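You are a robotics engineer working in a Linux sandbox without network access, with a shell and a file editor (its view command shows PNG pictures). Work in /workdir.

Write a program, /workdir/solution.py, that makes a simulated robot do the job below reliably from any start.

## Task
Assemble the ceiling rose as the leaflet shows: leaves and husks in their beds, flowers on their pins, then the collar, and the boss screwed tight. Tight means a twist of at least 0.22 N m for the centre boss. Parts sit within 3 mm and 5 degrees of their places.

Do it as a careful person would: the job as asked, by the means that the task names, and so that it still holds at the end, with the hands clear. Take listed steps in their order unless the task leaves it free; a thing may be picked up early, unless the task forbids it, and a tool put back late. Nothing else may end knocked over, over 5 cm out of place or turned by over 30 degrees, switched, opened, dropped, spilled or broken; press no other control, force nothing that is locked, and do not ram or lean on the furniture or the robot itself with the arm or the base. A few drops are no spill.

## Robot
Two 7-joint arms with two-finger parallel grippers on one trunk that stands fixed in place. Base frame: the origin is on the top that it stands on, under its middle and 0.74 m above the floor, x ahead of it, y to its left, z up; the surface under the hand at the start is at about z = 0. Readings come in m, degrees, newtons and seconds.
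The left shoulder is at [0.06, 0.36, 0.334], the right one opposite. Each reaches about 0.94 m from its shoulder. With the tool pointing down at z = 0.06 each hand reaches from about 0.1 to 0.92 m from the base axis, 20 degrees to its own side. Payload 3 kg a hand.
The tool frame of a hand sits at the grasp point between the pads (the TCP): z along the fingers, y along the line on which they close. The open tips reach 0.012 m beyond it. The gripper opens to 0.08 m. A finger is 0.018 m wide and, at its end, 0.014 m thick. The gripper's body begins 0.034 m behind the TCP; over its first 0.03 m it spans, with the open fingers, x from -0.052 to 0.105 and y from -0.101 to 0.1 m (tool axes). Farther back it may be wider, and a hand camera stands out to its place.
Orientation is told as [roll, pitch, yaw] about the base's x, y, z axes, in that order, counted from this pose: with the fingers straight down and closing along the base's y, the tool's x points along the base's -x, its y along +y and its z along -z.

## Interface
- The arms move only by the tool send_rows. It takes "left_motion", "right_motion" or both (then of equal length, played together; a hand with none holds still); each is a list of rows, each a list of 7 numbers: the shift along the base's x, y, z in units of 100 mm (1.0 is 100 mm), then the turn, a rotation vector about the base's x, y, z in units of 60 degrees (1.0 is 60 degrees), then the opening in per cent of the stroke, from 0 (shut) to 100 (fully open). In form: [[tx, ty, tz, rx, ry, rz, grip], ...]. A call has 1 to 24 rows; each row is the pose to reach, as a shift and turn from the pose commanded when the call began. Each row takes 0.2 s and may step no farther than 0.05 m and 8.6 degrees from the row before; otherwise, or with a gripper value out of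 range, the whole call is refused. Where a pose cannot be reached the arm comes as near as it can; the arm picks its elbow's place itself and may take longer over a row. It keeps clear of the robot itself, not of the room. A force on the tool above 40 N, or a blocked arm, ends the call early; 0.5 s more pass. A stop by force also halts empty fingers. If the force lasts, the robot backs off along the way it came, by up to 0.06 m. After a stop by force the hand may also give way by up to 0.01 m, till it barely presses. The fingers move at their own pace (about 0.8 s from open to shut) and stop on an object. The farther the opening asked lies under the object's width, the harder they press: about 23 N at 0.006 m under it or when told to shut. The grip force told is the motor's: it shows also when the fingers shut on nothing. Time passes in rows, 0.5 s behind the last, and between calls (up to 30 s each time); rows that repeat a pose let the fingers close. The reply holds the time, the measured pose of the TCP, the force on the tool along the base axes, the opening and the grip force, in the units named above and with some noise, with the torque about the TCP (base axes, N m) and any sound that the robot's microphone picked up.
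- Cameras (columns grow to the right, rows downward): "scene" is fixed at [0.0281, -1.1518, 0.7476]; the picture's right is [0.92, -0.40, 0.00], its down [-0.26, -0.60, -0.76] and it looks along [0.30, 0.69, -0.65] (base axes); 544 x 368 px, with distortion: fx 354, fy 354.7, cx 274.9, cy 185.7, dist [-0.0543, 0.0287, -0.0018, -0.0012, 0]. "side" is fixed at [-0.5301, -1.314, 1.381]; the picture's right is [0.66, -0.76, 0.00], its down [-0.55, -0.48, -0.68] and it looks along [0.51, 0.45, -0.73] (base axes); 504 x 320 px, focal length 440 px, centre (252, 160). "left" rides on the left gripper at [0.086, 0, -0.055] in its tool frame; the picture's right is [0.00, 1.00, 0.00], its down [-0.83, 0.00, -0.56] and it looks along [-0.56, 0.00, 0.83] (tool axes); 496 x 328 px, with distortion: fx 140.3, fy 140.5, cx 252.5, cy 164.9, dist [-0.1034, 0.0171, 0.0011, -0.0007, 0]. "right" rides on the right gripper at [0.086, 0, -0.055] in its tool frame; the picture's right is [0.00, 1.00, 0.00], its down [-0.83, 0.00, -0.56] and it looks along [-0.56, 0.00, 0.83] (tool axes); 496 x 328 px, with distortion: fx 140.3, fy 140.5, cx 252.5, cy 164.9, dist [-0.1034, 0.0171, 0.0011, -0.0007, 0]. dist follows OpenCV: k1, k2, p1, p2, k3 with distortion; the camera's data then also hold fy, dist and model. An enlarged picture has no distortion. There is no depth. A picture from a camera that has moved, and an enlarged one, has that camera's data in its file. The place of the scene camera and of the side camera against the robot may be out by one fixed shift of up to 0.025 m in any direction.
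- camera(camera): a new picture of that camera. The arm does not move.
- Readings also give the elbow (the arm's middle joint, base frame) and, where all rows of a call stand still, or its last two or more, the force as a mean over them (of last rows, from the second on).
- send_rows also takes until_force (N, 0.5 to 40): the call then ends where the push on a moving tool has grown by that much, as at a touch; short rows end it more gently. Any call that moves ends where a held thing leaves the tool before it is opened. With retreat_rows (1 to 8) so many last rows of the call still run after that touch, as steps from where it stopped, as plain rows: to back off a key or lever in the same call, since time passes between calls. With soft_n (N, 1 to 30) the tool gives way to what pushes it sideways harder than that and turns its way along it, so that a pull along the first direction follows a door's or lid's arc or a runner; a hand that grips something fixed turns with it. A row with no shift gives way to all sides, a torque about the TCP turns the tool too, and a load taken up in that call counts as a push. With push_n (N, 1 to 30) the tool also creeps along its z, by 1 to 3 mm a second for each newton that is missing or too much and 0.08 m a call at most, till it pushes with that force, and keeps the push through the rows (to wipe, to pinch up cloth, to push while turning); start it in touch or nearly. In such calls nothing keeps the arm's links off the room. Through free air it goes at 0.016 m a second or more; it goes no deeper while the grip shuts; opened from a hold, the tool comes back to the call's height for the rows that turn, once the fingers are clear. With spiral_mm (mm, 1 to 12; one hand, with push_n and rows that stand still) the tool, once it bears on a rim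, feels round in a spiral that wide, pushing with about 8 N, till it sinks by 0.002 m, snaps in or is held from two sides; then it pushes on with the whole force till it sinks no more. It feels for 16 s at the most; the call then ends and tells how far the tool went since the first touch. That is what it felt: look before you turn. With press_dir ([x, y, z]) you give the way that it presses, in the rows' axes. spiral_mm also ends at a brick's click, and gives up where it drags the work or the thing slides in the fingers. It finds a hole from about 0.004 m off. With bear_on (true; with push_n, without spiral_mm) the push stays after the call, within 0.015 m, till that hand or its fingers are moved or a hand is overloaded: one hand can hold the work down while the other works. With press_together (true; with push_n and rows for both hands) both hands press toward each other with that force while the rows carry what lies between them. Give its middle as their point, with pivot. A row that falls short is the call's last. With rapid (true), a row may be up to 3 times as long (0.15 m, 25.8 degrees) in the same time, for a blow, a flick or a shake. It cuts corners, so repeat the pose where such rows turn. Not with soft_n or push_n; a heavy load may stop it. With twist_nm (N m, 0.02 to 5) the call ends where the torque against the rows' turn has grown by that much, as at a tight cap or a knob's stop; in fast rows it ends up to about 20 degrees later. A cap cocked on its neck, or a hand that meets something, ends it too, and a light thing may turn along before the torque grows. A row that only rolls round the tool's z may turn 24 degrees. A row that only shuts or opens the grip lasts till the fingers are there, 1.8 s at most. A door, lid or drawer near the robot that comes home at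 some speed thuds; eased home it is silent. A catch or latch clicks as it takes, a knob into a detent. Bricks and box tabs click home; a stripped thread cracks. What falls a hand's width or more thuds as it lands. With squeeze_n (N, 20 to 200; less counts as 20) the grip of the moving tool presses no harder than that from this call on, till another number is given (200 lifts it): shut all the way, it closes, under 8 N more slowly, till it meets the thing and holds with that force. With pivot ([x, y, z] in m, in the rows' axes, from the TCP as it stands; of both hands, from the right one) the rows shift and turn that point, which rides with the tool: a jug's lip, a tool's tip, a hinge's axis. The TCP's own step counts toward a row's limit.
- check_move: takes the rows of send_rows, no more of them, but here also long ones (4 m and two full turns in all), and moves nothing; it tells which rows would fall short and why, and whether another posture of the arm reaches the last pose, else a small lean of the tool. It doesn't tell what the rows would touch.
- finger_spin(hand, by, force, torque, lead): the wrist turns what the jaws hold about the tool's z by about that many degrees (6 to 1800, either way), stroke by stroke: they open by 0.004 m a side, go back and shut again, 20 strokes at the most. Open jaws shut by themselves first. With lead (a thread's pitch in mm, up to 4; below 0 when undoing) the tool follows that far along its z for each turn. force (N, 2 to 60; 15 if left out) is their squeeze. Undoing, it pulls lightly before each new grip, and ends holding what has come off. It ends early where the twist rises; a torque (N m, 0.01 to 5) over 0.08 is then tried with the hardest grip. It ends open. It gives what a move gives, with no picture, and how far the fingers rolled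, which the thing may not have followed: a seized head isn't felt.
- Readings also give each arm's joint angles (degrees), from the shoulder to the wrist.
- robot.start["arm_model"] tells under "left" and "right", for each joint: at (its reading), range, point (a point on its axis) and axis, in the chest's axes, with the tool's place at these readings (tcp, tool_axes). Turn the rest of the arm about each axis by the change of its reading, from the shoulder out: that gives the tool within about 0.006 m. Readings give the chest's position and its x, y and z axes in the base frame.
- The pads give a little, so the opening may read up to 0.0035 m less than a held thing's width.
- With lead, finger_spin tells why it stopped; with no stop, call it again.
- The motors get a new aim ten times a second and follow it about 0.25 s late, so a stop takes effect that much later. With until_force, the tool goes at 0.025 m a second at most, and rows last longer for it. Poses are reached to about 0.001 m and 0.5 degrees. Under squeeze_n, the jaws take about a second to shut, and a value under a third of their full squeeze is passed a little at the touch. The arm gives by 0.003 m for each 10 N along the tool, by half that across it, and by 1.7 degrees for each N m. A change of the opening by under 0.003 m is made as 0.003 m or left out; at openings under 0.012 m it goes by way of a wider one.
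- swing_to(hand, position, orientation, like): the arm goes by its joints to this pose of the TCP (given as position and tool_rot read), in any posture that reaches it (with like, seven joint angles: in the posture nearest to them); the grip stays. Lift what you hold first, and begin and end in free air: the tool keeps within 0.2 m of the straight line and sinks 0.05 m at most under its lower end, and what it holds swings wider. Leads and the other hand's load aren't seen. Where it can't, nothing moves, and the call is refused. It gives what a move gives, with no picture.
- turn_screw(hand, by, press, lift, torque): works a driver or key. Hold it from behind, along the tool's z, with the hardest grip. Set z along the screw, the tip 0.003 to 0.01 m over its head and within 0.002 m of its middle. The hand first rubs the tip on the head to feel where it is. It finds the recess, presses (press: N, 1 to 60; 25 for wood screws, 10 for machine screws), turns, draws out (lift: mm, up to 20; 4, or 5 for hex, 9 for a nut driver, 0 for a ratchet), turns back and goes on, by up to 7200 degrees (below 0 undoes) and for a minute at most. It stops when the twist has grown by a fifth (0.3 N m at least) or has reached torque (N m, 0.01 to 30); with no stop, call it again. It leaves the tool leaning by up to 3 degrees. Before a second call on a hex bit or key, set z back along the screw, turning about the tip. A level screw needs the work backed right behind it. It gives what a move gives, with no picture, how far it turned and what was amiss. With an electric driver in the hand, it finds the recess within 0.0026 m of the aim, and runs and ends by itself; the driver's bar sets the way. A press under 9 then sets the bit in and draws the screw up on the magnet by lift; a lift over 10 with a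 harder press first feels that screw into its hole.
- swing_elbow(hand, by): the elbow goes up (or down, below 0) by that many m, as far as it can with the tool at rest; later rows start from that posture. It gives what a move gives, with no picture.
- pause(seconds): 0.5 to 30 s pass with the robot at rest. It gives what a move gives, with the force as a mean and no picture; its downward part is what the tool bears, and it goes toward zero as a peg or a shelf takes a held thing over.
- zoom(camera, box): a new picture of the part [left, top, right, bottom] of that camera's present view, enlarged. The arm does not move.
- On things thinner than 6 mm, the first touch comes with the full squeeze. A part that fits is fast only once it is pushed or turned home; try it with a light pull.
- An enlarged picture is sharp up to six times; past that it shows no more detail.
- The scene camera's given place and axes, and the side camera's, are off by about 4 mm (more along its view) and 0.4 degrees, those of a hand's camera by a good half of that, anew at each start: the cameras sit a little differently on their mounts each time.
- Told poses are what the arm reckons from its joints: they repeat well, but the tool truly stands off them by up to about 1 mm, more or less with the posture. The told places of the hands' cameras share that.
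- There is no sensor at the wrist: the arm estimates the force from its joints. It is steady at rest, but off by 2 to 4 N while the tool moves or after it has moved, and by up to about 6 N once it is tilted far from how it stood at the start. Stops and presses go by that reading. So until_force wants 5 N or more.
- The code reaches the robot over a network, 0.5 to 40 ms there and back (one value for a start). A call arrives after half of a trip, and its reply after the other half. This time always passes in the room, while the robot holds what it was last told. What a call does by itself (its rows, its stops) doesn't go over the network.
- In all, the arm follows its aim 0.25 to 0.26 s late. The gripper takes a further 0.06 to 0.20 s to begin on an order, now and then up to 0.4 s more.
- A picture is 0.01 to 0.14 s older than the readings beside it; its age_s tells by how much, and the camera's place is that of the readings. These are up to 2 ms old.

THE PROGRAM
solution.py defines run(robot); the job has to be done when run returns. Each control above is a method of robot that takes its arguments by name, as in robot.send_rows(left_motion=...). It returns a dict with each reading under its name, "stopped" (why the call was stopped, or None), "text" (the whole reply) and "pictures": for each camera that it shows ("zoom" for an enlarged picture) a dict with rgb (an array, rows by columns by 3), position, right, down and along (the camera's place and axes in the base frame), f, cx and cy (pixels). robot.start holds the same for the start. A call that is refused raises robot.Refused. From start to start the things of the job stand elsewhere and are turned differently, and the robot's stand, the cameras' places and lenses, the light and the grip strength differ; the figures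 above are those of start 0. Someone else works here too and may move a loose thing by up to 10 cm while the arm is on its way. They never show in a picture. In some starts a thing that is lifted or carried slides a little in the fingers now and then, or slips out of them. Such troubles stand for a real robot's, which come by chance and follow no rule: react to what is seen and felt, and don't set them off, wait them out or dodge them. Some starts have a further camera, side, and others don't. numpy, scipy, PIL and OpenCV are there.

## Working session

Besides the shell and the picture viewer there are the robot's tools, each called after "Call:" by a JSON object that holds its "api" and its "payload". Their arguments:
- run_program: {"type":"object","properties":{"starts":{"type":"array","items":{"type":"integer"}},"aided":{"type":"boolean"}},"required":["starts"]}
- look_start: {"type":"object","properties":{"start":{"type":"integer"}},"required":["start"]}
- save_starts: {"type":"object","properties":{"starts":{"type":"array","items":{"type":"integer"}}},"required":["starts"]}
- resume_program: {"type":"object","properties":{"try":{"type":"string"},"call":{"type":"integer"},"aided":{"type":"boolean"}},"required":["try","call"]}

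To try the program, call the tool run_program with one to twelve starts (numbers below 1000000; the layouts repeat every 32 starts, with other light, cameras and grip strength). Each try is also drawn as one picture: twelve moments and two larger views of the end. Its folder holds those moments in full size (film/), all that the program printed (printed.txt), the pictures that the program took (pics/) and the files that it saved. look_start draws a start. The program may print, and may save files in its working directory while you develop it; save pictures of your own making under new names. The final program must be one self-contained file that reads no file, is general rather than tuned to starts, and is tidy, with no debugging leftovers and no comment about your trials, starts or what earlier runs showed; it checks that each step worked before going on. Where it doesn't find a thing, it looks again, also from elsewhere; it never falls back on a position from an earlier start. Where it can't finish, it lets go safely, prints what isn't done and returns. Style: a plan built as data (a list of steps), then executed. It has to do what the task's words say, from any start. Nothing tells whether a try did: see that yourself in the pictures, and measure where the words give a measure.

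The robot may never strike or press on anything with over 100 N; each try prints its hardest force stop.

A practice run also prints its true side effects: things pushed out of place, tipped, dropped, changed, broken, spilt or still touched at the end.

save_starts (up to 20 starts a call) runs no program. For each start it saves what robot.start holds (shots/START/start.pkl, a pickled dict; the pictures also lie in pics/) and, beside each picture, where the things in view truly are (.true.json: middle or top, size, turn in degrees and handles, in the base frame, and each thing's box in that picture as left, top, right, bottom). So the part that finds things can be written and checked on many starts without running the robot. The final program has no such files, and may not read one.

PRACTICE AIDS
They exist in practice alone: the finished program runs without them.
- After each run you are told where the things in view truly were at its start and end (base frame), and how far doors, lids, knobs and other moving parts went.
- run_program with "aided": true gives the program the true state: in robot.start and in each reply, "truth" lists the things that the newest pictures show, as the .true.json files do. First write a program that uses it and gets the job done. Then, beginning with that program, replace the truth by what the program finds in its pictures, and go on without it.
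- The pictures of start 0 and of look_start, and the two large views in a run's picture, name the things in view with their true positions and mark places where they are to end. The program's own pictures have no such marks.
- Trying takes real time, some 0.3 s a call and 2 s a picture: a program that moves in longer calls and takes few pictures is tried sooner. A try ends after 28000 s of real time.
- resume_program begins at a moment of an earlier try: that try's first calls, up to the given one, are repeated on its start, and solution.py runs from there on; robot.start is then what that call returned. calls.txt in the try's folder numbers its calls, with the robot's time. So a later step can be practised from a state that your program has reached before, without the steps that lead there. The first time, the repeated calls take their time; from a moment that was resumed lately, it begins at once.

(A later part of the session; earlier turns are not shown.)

Call:
{"api": "run_program", "payload": {"starts": [39,48,40,57,50,59,61,44], "aided": true}}

```text
start 39: the program ran to its end; ended at 1162 s after 639 calls; force stops 0; side effects: none; picture: runs/017_start39/film.png
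truly, at the start (base frame, m): rose backplate middle [0.332, -0.335, 0.041], turned -90.0 degrees; long plaster leaf middle [0.305, -0.127, 0.01], turned 171.0 degrees; small plaster husk middle [0.309, -0.867, 0.011], turned 18.0 degrees; plaster flower middle [0.277, -0.775, 0.008], turned 84.0 degrees; long plaster leaf middle [0.21, -0.054, 0.01], turned -3.0 degrees; small plaster husk middle [0.343, -0.792, 0.011], turned -178.0 degrees; plaster flower middle [0.441, -0.725, 0.008], turned 40.0 degrees; long plaster leaf middle [0.446, 0.12, 0.01], turned -108.0 degrees; small plaster husk middle [0.674, -0.616, 0.011], turned 28.0 degrees; plaster flower middle [0.245, -0.554, 0.008], turned -133.0 degrees; long plaster leaf middle [0.408, -0.028, 0.01], turned 31.0 degrees; small plaster husk middle [0.449, -0.529, 0.011], turned 108.0 degrees; plaster flower middle [0.436, -0.601, 0.008], turned 66.0 degrees; long plaster leaf middle [0.237, 0.086, 0.01], turned -153.0 degrees; small plaster husk middle [0.598, -0.699, 0.011], turned -16.0 degrees; plaster flower middle [0.268, -0.636, 0.008], turned -99.0 degrees
truly, at the end (base frame, m): rose backplate middle [0.331, -0.334, 0.041], turned -91.0 degrees; long plaster leaf middle [0.401, -0.293, 0.032], turned 29.0 degrees; small plaster husk middle [0.291, -0.401, 0.033], turned -120.0 degrees; plaster flower middle [0.454, -0.335, 0.03], turned 29.0 degrees; long plaster leaf middle [0.331, -0.252, 0.032], turned 89.0 degrees; small plaster husk middle [0.291, -0.265, 0.033], turned 119.0 degrees; plaster flower middle [0.391, -0.441, 0.03], turned 30.0 degrees; long plaster leaf middle [0.401, -0.376, 0.032], turned -31.0 degrees; small plaster husk middle [0.409, -0.335, 0.033], turned -1.0 degrees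; plaster flower middle [0.393, -0.229, 0.03], turned -90.0 degrees; long plaster leaf middle [0.261, -0.292, 0.032], turned 149.0 degrees; small plaster husk middle [0.371, -0.265, 0.033], turned 59.0 degrees; plaster flower middle [0.208, -0.332, 0.03], turned -151.0 degrees; long plaster leaf middle [0.26, -0.374, 0.032], turned -150.0 degrees; small plaster husk middle [0.369, -0.404, 0.033], turned -61.0 degrees; plaster flower middle [0.271, -0.226, 0.03], turned 89.0 degrees
fit husk 4: the right arm finds no free way
fit husk 4: the right arm finds no free way

start 48: the program ran to its end; ended at 1085 s after 596 calls; force stops 0; side effects: none; picture: runs/017_start48/film.png
truly, at the start (base frame, m): rose backplate middle [0.322, -0.225, 0.041], turned -89.0 degrees; long plaster leaf middle [0.332, 0.256, 0.01], turned 20.0 degrees; small plaster husk middle [0.443, -0.453, 0.011], turned -180.0 degrees; plaster flower middle [0.299, -0.442, 0.008], turned 60.0 degrees; long plaster leaf middle [0.162, 0.011, 0.01], turned 4.0 degrees; small plaster husk middle [0.154, -0.543, 0.011], turned -97.0 degrees; plaster flower middle [0.369, -0.465, 0.008], turned 28.0 degrees; long plaster leaf middle [0.174, 0.079, 0.01], turned 13.0 degrees; small plaster husk middle [0.515, -0.705, 0.011], turned 92.0 degrees; plaster flower middle [0.55, -0.588, 0.008], turned 78.0 degrees; long plaster leaf middle [0.302, 0.078, 0.01], turned 57.0 degrees; small plaster husk middle [0.458, -0.561, 0.011], turned 63.0 degrees; plaster flower middle [0.293, -0.722, 0.008], turned 179.0 degrees; long plaster leaf middle [0.441, 0.01, 0.01], turned 137.0 degrees; small plaster husk middle [0.655, -0.479, 0.011], turned -173.0 degrees; plaster flower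 middle [0.059, -0.527, 0.008], turned -36.0 degrees
truly, at the end (base frame, m): rose backplate middle [0.322, -0.225, 0.041], turned -89.0 degrees; long plaster leaf middle [0.323, -0.307, 0.032], turned -89.0 degrees; small plaster husk middle [0.4, -0.223, 0.033], turned 2.0 degrees; plaster flower middle [0.381, -0.117, 0.03], turned 150.0 degrees; long plaster leaf middle [0.32, -0.143, 0.032], turned 91.0 degrees; small plaster husk middle [0.281, -0.157, 0.033], turned 121.0 degrees; plaster flower middle [0.445, -0.221, 0.03], turned 92.0 degrees; long plaster leaf middle [0.25, -0.186, 0.032], turned 152.0 degrees; small plaster husk middle [0.285, -0.294, 0.033], turned -119.0 degrees; plaster flower middle [0.264, -0.333, 0.03], turned 151.0 degrees; long plaster leaf middle [0.391, -0.182, 0.032], turned 32.0 degrees; small plaster husk middle [0.361, -0.155, 0.033], turned 61.0 degrees; plaster flower middle [0.386, -0.329, 0.03], turned -28.0 degrees; long plaster leaf middle [0.394, -0.263, 0.032], turned -29.0 degrees; small plaster husk middle [0.363, -0.291, 0.033], turned -59.0 degrees; plaster flower middle [0.258, -0.12, 0.03], turned 151.0 degrees
fit flower 2: the left arm finds no free way

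start 40: the program ran to its end; ended at 1107 s after 637 calls; force stops 0; side effects: none; picture: runs/017_start40/film.png
truly, at the start (base frame, m): rose backplate middle [0.355, 0.185, 0.041], turned -90.0 degrees; long plaster leaf middle [0.183, 0.455, 0.01], turned 133.0 degrees; small plaster husk middle [0.536, -0.113, 0.011], turned -19.0 degrees; plaster flower middle [0.652, -0.095, 0.008], turned 83.0 degrees; long plaster leaf middle [0.248, 0.651, 0.01], turned -166.0 degrees; small plaster husk middle [0.353, -0.126, 0.011], turned -58.0 degrees; plaster flower middle [0.254, -0.173, 0.008], turned -34.0 degrees; long plaster leaf middle [0.229, 0.564, 0.01], turned 5.0 degrees; small plaster husk middle [0.569, -0.193, 0.011], turned 134.0 degrees; plaster flower middle [0.404, -0.045, 0.008], turned 153.0 degrees; long plaster leaf middle [0.386, 0.495, 0.01], turned -68.0 degrees; small plaster husk middle [0.141, 0.017, 0.011], turned -155.0 degrees; plaster flower middle [0.468, -0.01, 0.008], turned -40.0 degrees; long plaster leaf middle [0.558, 0.617, 0.01], turned -46.0 degrees; small plaster husk middle [0.479, -0.126, 0.011], turned 4.0 degrees; plaster flower middle [0.326, -0.067, 0.008], turned -73.0 degrees
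truly, at the end (base frame, m): rose backplate middle [0.354, 0.183, 0.041], turned -89.0 degrees; long plaster leaf middle [0.425, 0.224, 0.032], turned 31.0 degrees; small plaster husk middle [0.314, 0.25, 0.033], turned 120.0 degrees; plaster flower middle [0.417, 0.077, 0.03], turned 149.0 degrees; long plaster leaf middle [0.283, 0.224, 0.032], turned 151.0 degrees; small plaster husk middle [0.393, 0.251, 0.033], turned 60.0 degrees; plaster flower middle [0.293, 0.076, 0.03], turned 30.0 degrees; long plaster leaf middle [0.283, 0.14, 0.032], turned -150.0 degrees; small plaster husk middle [0.316, 0.114, 0.033], turned -120.0 degrees; plaster flower middle [0.415, 0.29, 0.03], turned 150.0 degrees; long plaster leaf middle [0.427, 0.143, 0.032], turned -30.0 degrees; small plaster husk middle [0.395, 0.116, 0.033], turned -59.0 degrees; plaster flower middle [0.478, 0.184, 0.03], turned -149.0 degrees; long plaster leaf middle [0.354, 0.1, 0.032], turned -89.0 degrees; small plaster husk middle [0.433, 0.184, 0.033], turned 1.0 degrees; plaster flower middle [0.231, 0.182, 0.03], turned 30.0 degrees
fit leaf 2: the left arm finds no free way
fit leaf 2: the left arm finds no free way
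fit leaf 2: the left arm finds no free way
fit leaf 2: the left arm finds no free way
fit leaf 2: the left arm finds no free way
FAILED fit leaf 2

start 57: the program ran to its end; ended at 1165 s after 653 calls; force stops 0; side effects: none; picture: runs/017_start57/film.png
truly, at the start (base frame, m): rose backplate middle [0.327, 0.076, 0.041], turned -95.0 degrees; long plaster leaf middle [0.247, 0.286, 0.01], turned 6.0 degrees; small plaster husk middle [0.099, -0.036, 0.011], turned -169.0 degrees; plaster flower middle [0.42, -0.135, 0.008], turned 41.0 degrees; long plaster leaf middle [0.241, 0.382, 0.01], turned 127.0 degrees; small plaster husk middle [0.342, -0.367, 0.011], turned 18.0 degrees; plaster flower middle [0.266, -0.188, 0.008], turned 16.0 degrees; long plaster leaf middle [0.265, 0.518, 0.01], turned 168.0 degrees; small plaster husk middle [0.41, -0.343, 0.011], turned 9.0 degrees; plaster flower middle [0.351, -0.254, 0.008], turned -173.0 degrees; long plaster leaf middle [0.415, 0.288, 0.01], turned 9.0 degrees; small plaster husk middle [0.432, -0.272, 0.011], turned 47.0 degrees; plaster flower middle [0.433, -0.204, 0.008], turned -13.0 degrees; long plaster leaf middle [0.436, 0.356, 0.01], turned -3.0 degrees; small plaster husk middle [0.13, -0.168, 0.011], turned 130.0 degrees; plaster flower middle [0.336, -0.165, 0.008], turned 102.0 degrees
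truly, at the end (base frame, m): rose backplate middle [0.327, 0.077, 0.041], turned -94.0 degrees; long plaster leaf middle [0.333, 0.159, 0.032], turned 86.0 degrees; small plaster husk middle [0.405, 0.071, 0.033], turned -4.0 degrees; plaster flower middle [0.396, 0.178, 0.03], turned -94.0 degrees; long plaster leaf middle [0.394, 0.03, 0.032], turned -34.0 degrees; small plaster husk middle [0.362, 0.004, 0.033], turned -64.0 degrees; plaster flower middle [0.205, 0.085, 0.03], turned -35.0 degrees; long plaster leaf middle [0.254, 0.041, 0.032], turned -155.0 degrees; small plaster husk middle [0.283, 0.012, 0.033], turned -124.0 degrees; plaster flower middle [0.258, -0.025, 0.03], turned -95.0 degrees; long plaster leaf middle [0.401, 0.113, 0.032], turned 26.0 degrees; small plaster husk middle [0.247, 0.083, 0.033], turned 176.0 degrees; plaster flower middle [0.38, -0.034, 0.03], turned 146.0 degrees; long plaster leaf middle [0.26, 0.123, 0.032], turned 146.0 degrees; small plaster husk middle [0.293, 0.148, 0.033], turned 115.0 degrees; plaster flower middle [0.274, 0.187, 0.03], turned 86.0 degrees
fit husk 5: the left arm finds no free way
fit husk 5: a husk is not where it was

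start 50: the program ran to its end; ended at 264 s after 347 calls; force stops 0; side effects: rose leaf2 is still touched; picture: runs/017_start50/film.png
truly, at the start (base frame, m): rose backplate middle [0.298, -0.234, 0.041], turned -1.0 degrees; long plaster leaf middle [0.311, 0.035, 0.01], turned -136.0 degrees; small plaster husk middle [0.339, -0.681, 0.011], turned -149.0 degrees; plaster flower middle [0.385, -0.474, 0.008], turned 133.0 degrees; long plaster leaf middle [0.124, 0.074, 0.01], turned -53.0 degrees; small plaster husk middle [0.488, -0.29, 0.011], turned 98.0 degrees; plaster flower middle [0.233, -0.71, 0.008], turned 104.0 degrees; long plaster leaf middle [0.229, 0.156, 0.01], turned -99.0 degrees; small plaster husk middle [0.144, -0.652, 0.011], turned 166.0 degrees; plaster flower middle [0.458, -0.62, 0.008], turned -82.0 degrees; long plaster leaf middle [0.454, -0.017, 0.01], turned 11.0 degrees; small plaster husk middle [0.517, -0.405, 0.011], turned 18.0 degrees; plaster flower middle [0.283, -0.434, 0.008], turned 123.0 degrees; long plaster leaf middle [0.431, 0.071, 0.01], turned 0.0 degrees; small plaster husk middle [0.469, -0.483, 0.011], turned -111.0 degrees; plaster flower middle [0.46, -0.553, 0.008], turned -1.0 degrees
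truly, at the end (base frame, m): rose backplate middle [0.298, -0.234, 0.041], turned -1.0 degrees; long plaster leaf middle [0.341, -0.165, 0.032], turned 59.0 degrees; small plaster husk middle [0.339, -0.681, 0.011], turned -149.0 degrees; plaster flower middle [0.385, -0.474, 0.008], turned 133.0 degrees; long plaster leaf middle [0.124, 0.074, 0.01], turned -53.0 degrees; small plaster husk middle [0.488, -0.29, 0.011], turned 98.0 degrees; plaster flower middle [0.233, -0.71, 0.008], turned 104.0 degrees; long plaster leaf middle [0.255, 0.136, 0.155], turned -100.0 degrees; small plaster husk middle [0.144, -0.652, 0.011], turned 166.0 degrees; plaster flower middle [0.458, -0.62, 0.008], turned -82.0 degrees; long plaster leaf middle [0.381, -0.235, 0.032], turned -1.0 degrees; small plaster husk middle [0.517, -0.405, 0.011], turned 18.0 degrees; plaster flower middle [0.283, -0.434, 0.008], turned 123.0 degrees; long plaster leaf middle [0.258, -0.163, 0.032], turned 119.0 degrees; small plaster husk middle [0.469, -0.483, 0.011], turned -111.0 degrees; plaster flower middle [0.46, -0.553, 0.008], turned -1.0 degrees
fit leaf 4: the left arm finds no free way
fit leaf 4: the left arm finds no free way
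fit leaf 4: the left arm finds no free way
fit leaf 4: the left arm finds no free way
fit leaf 4: the left arm finds no free way
FAILED fit leaf 4
fit leaf 5: the left arm finds no free way
fit leaf 5: the left arm finds no free way
fit leaf 5: the left arm finds no free way
fit leaf 5: the left arm finds no free way
fit leaf 5: the left arm finds no free way
FAILED fit leaf 5
fit leaf 6: the left arm finds no free way
fit leaf 6: the left arm finds no free way
fit leaf 6: the left arm finds no free way
fit leaf 6: the left arm finds no free way
fit leaf 6: the left arm finds no free way
FAILED fit leaf 6
CRASH ile "solution.py", line 975, in travel
    raise Setback(f"the {self.side} arm finds no free way")
<run_path>.Setback: the left arm finds no free way

start 59: the program ran to its end; ended at 1198 s after 665 calls; force stops 0; side effects: none; picture: runs/017_start59/film.png
truly, at the start (base frame, m): rose backplate middle [0.355, -0.015, 0.041], turned -90.0 degrees; long plaster leaf middle [0.116, 0.135, 0.01], turned -7.0 degrees; small plaster husk middle [0.623, -0.385, 0.011], turned -103.0 degrees; plaster flower middle [0.224, -0.214, 0.008], turned 77.0 degrees; long plaster leaf middle [0.217, 0.251, 0.01], turned -31.0 degrees; small plaster husk middle [0.246, -0.296, 0.011], turned -84.0 degrees; plaster flower middle [0.579, -0.292, 0.008], turned 144.0 degrees; long plaster leaf middle [0.365, 0.426, 0.01], turned -77.0 degrees; small plaster husk middle [0.404, -0.21, 0.011], turned 138.0 degrees; plaster flower middle [0.196, -0.458, 0.008], turned -85.0 degrees; long plaster leaf middle [0.366, 0.197, 0.01], turned -13.0 degrees; small plaster husk middle [0.226, -0.362, 0.011], turned 62.0 degrees; plaster flower middle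 [0.286, -0.365, 0.008], turned 21.0 degrees; long plaster leaf middle [0.559, 0.258, 0.01], turned -162.0 degrees; small plaster husk middle [0.586, -0.453, 0.011], turned 82.0 degrees; plaster flower middle [0.361, -0.288, 0.008], turned -155.0 degrees
truly, at the end (base frame, m): rose backplate middle [0.355, -0.015, 0.041], turned -90.0 degrees; long plaster leaf middle [0.284, 0.026, 0.032], turned 150.0 degrees; small plaster husk middle [0.394, -0.083, 0.033], turned -60.0 degrees; plaster flower middle [0.416, 0.092, 0.03], turned 90.0 degrees; long plaster leaf middle [0.355, 0.066, 0.032], turned 90.0 degrees; small plaster husk middle [0.315, 0.053, 0.033], turned 120.0 degrees; plaster flower middle [0.294, -0.122, 0.03], turned 150.0 degrees; long plaster leaf middle [0.283, -0.056, 0.032], turned -150.0 degrees; small plaster husk middle [0.394, 0.053, 0.033], turned 60.0 degrees; plaster flower middle [0.478, -0.015, 0.03], turned 90.0 degrees; long plaster leaf middle [0.425, 0.027, 0.032], turned 30.0 degrees; small plaster husk middle [0.315, -0.084, 0.033], turned -120.0 degrees; plaster flower middle [0.232, -0.015, 0.03], turned 90.0 degrees; long plaster leaf middle [0.426, -0.057, 0.032], turned -30.0 degrees; small plaster husk middle [0.434, -0.015, 0.033], turned 0.0 degrees; plaster flower middle [0.293, 0.092, 0.03], turned 90.0 degrees
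fit leaf 3: a leaf has slipped out of the fingers
fit leaf 3: a leaf has slipped out of the fingers
fit leaf 6: a leaf has slipped out of the fingers
fit flower 5: the fingers did not get hold of a flower
fit flower 5: a flower is not where it was

start 61: the program ran to its end; ended at 1552 s after 1008 calls; force stops 0; side effects: none; picture: runs/017_start61/film.png
truly, at the start (base frame, m): rose backplate middle [0.289, -0.219, 0.041], turned 0.0 degrees; long plaster leaf middle [0.225, 0.007, 0.01], turned 6.0 degrees; small plaster husk middle [0.294, -0.414, 0.011], turned -4.0 degrees; plaster flower middle [0.202, -0.615, 0.008], turned 119.0 degrees; long plaster leaf middle [0.205, 0.137, 0.01], turned 101.0 degrees; small plaster husk middle [0.246, -0.512, 0.011], turned -12.0 degrees; plaster flower middle [0.208, -0.425, 0.008], turned -177.0 degrees; long plaster leaf middle [0.348, 0.215, 0.01], turned -90.0 degrees; small plaster husk middle [0.445, -0.418, 0.011], turned -172.0 degrees; plaster flower middle [0.102, -0.463, 0.008], turned 87.0 degrees; long plaster leaf middle [0.434, 0.006, 0.01], turned -3.0 degrees; small plaster husk middle [0.492, -0.286, 0.011], turned 59.0 degrees; plaster flower middle [0.469, -0.485, 0.008], turned -62.0 degrees; long plaster leaf middle [0.555, 0.076, 0.01], turned -170.0 degrees; small plaster husk middle [0.463, -0.612, 0.011], turned -67.0 degrees; plaster flower middle [0.433, -0.72, 0.008], turned -86.0 degrees
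truly, at the end (base frame, m): rose backplate middle [0.289, -0.219, 0.041], turned 0.0 degrees; long plaster leaf middle [0.33, -0.149, 0.032], turned 60.0 degrees; small plaster husk middle [0.359, -0.18, 0.033], turned 29.0 degrees; plaster flower middle [0.291, -0.096, 0.03], turned -120.0 degrees; long plaster leaf middle [0.249, -0.148, 0.032], turned 120.0 degrees; small plaster husk middle [0.221, -0.179, 0.033], turned 149.0 degrees; plaster flower middle [0.409, -0.36, 0.015], turned 45.0 degrees; long plaster leaf middle [0.208, -0.219, 0.032], turned 180.0 degrees; small plaster husk middle [0.29, -0.141, 0.033], turned 90.0 degrees; plaster flower middle [0.288, -0.342, 0.03], turned 120.0 degrees; long plaster leaf middle [0.371, -0.219, 0.032], turned 0.0 degrees; small plaster husk middle [0.221, -0.259, 0.033], turned -151.0 degrees; plaster flower middle [0.396, -0.159, 0.03], turned -61.0 degrees; long plaster leaf middle [0.331, -0.291, 0.032], turned -60.0 degrees; small plaster husk middle [0.358, -0.26, 0.033], turned -30.0 degrees; plaster flower middle [0.183, -0.157, 0.03], turned -121.0 degrees
fit husk 2: the right arm finds no free way
fit husk 2: the right arm finds no free way
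fit husk 5: the right arm finds no free way
fit husk 5: the right arm finds no free way
fit flower 1: a flower has slipped out of the fingers
fit flower 3: the fingers did not get hold of a flower
fit flower 3: a flower is not where it was
fit flower 5: the right arm does not reach down there
fit flower 6: no flower was to be had
fit flower 6: no flower was to be had
fit flower 6: no flower was to be had
fit flower 6: no flower was to be had
fit flower 6: no flower was to be had
FAILED fit flower 6
check leaves, husks and flowers: no flower was to be had
check leaves, husks and flowers: no flower was to be had
check leaves, husks and flowers: no flower was to be had
check leaves, husks and flowers: no flower was to be had
check leaves, husks and flowers: no flower was to be had
FAILED check leaves, husks and flowers
check the whole rose: no flower was to be had
check the whole rose: no flower was to be had
check the whole rose: no flower was to be had
FAILED check the whole rose

start 44: the program ran to its end; ended at 1260 s after 745 calls; force stops 0; side effects: none; picture: runs/017_start44/film.png
truly, at the start (base frame, m): rose backplate middle [0.341, 0.19, 0.041], turned -93.0 degrees; long plaster leaf middle [0.237, 0.401, 0.01], turned 3.0 degrees; small plaster husk middle [0.226, -0.197, 0.011], turned 120.0 degrees; plaster flower middle [0.113, -0.03, 0.008], turned 55.0 degrees; long plaster leaf middle [0.285, 0.497, 0.01], turned 41.0 degrees; small plaster husk middle [0.056, 0.06, 0.011], turned 1.0 degrees; plaster flower middle [0.329, -0.118, 0.008], turned 92.0 degrees; long plaster leaf middle [0.236, 0.606, 0.01], turned -8.0 degrees; small plaster husk middle [0.535, -0.098, 0.011], turned -33.0 degrees; plaster flower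 middle [0.353, -0.305, 0.008], turned -114.0 degrees; long plaster leaf middle [0.567, 0.471, 0.01], turned 91.0 degrees; small plaster husk middle [0.385, -0.046, 0.011], turned 46.0 degrees; plaster flower middle [0.155, -0.128, 0.008], turned 95.0 degrees; long plaster leaf middle [0.428, 0.47, 0.01], turned -146.0 degrees; small plaster husk middle [0.272, -0.166, 0.011], turned -93.0 degrees; plaster flower middle [0.455, -0.055, 0.008], turned 10.0 degrees
truly, at the end (base frame, m): rose backplate middle [0.341, 0.19, 0.041], turned -93.0 degrees; long plaster leaf middle [0.347, 0.272, 0.032], turned 87.0 degrees; small plaster husk middle [0.298, 0.124, 0.033], turned -123.0 degrees; plaster flower middle [0.275, 0.087, 0.03], turned 27.0 degrees; long plaster leaf middle [0.268, 0.152, 0.032], turned -153.0 degrees; small plaster husk middle [0.42, 0.186, 0.033], turned -3.0 degrees; plaster flower middle [0.397, 0.079, 0.03], turned -95.0 degrees; long plaster leaf middle [0.41, 0.144, 0.032], turned -33.0 degrees; small plaster husk middle [0.377, 0.12, 0.033], turned -63.0 degrees; plaster flower middle [0.465, 0.182, 0.03], turned 27.0 degrees; long plaster leaf middle [0.336, 0.107, 0.032], turned -93.0 degrees; small plaster husk middle [0.384, 0.256, 0.033], turned 57.0 degrees; plaster flower middle [0.219, 0.196, 0.03], turned 87.0 degrees; long plaster leaf middle [0.414, 0.228, 0.032], turned 27.0 degrees; small plaster husk middle [0.263, 0.193, 0.033], turned 176.0 degrees; plaster flower middle [0.286, 0.3, 0.03], turned 86.0 degrees
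fit leaf 3: the left arm finds no free way
fit leaf 3: the left arm finds no free way
fit leaf 3: the left arm finds no free way
fit leaf 3: the left arm finds no free way
fit flower 4: a flower does not sit right
fit flower 6: the plate is not where it was
```

```bash
cd /workdir/runs; ls -l --time-style=full-iso 017*/trace.txt | awk '{print $7,$9}'
```

```text
11:50:42.539277861 017_start39/trace.txt
11:48:01.034160157 017_start40/trace.txt
11:51:31.931704117 017_start44/trace.txt
11:48:12.864993772 017_start48/trace.txt
11:26:29.864533477 017_start50/trace.txt
11:50:51.576943682 017_start57/trace.txt
11:49:23.888373839 017_start59/trace.txt
11:58:35.597920474 017_start61/trace.txt
```

```bash
cd /workdir/dev; ls; wc -l src/*.py; ls ../runs | tail -20; cat build.sh
```

```text
ba.py
body.py
build.sh
dv.py
ed.py
exp1.py
exp2.py
exp3.py
exp4.py
exp5.py
exp6.py
exp7.py
exp8.py
exp9.py
guard.py
kin.py
l2.py
layout.py
lg.py
mkres.py
mock.py
mont.py
montage.py
orc.py
orc2.py
plantest.py
plate_cams.pkl
platefit.py
prod.py
rec.py
refine.py
refplate.py
res.py
shapefit.py
show.py
shp.py
smoke.py
src
t1.py
t10.py
t2.py
t3.py
t4.py
t5.py
t6.py
t7.py
t8.py
t9.py
vt.py
  139 src/10_base.py
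  140 src/20_shapes.py
  222 src/30_view.py
  136 src/40_find.py
  126 src/50_kin.py
   75 src/55_scene.py
  156 src/60_arm.py
  205 src/70_plan.py
  357 src/80_job.py
   55 src/90_run.py
 1611 total
014_start31
014_start7
015_start16
015_start7
016_start39
016_start40
016_start44
016_start48
016_start50
016_start57
016_start59
016_start61
017_start39
017_start40
017_start44
017_start48
017_start50
017_start57
017_start59
017_start61
#!/bin/bash
# build.sh [extra files appended for development]
cd /workdir/dev; cat src/*.py "$@" > ../solution.py; python -m py_compile ../solution.py && rm -rf ../__pycache__; wc -l ../solution.py
```

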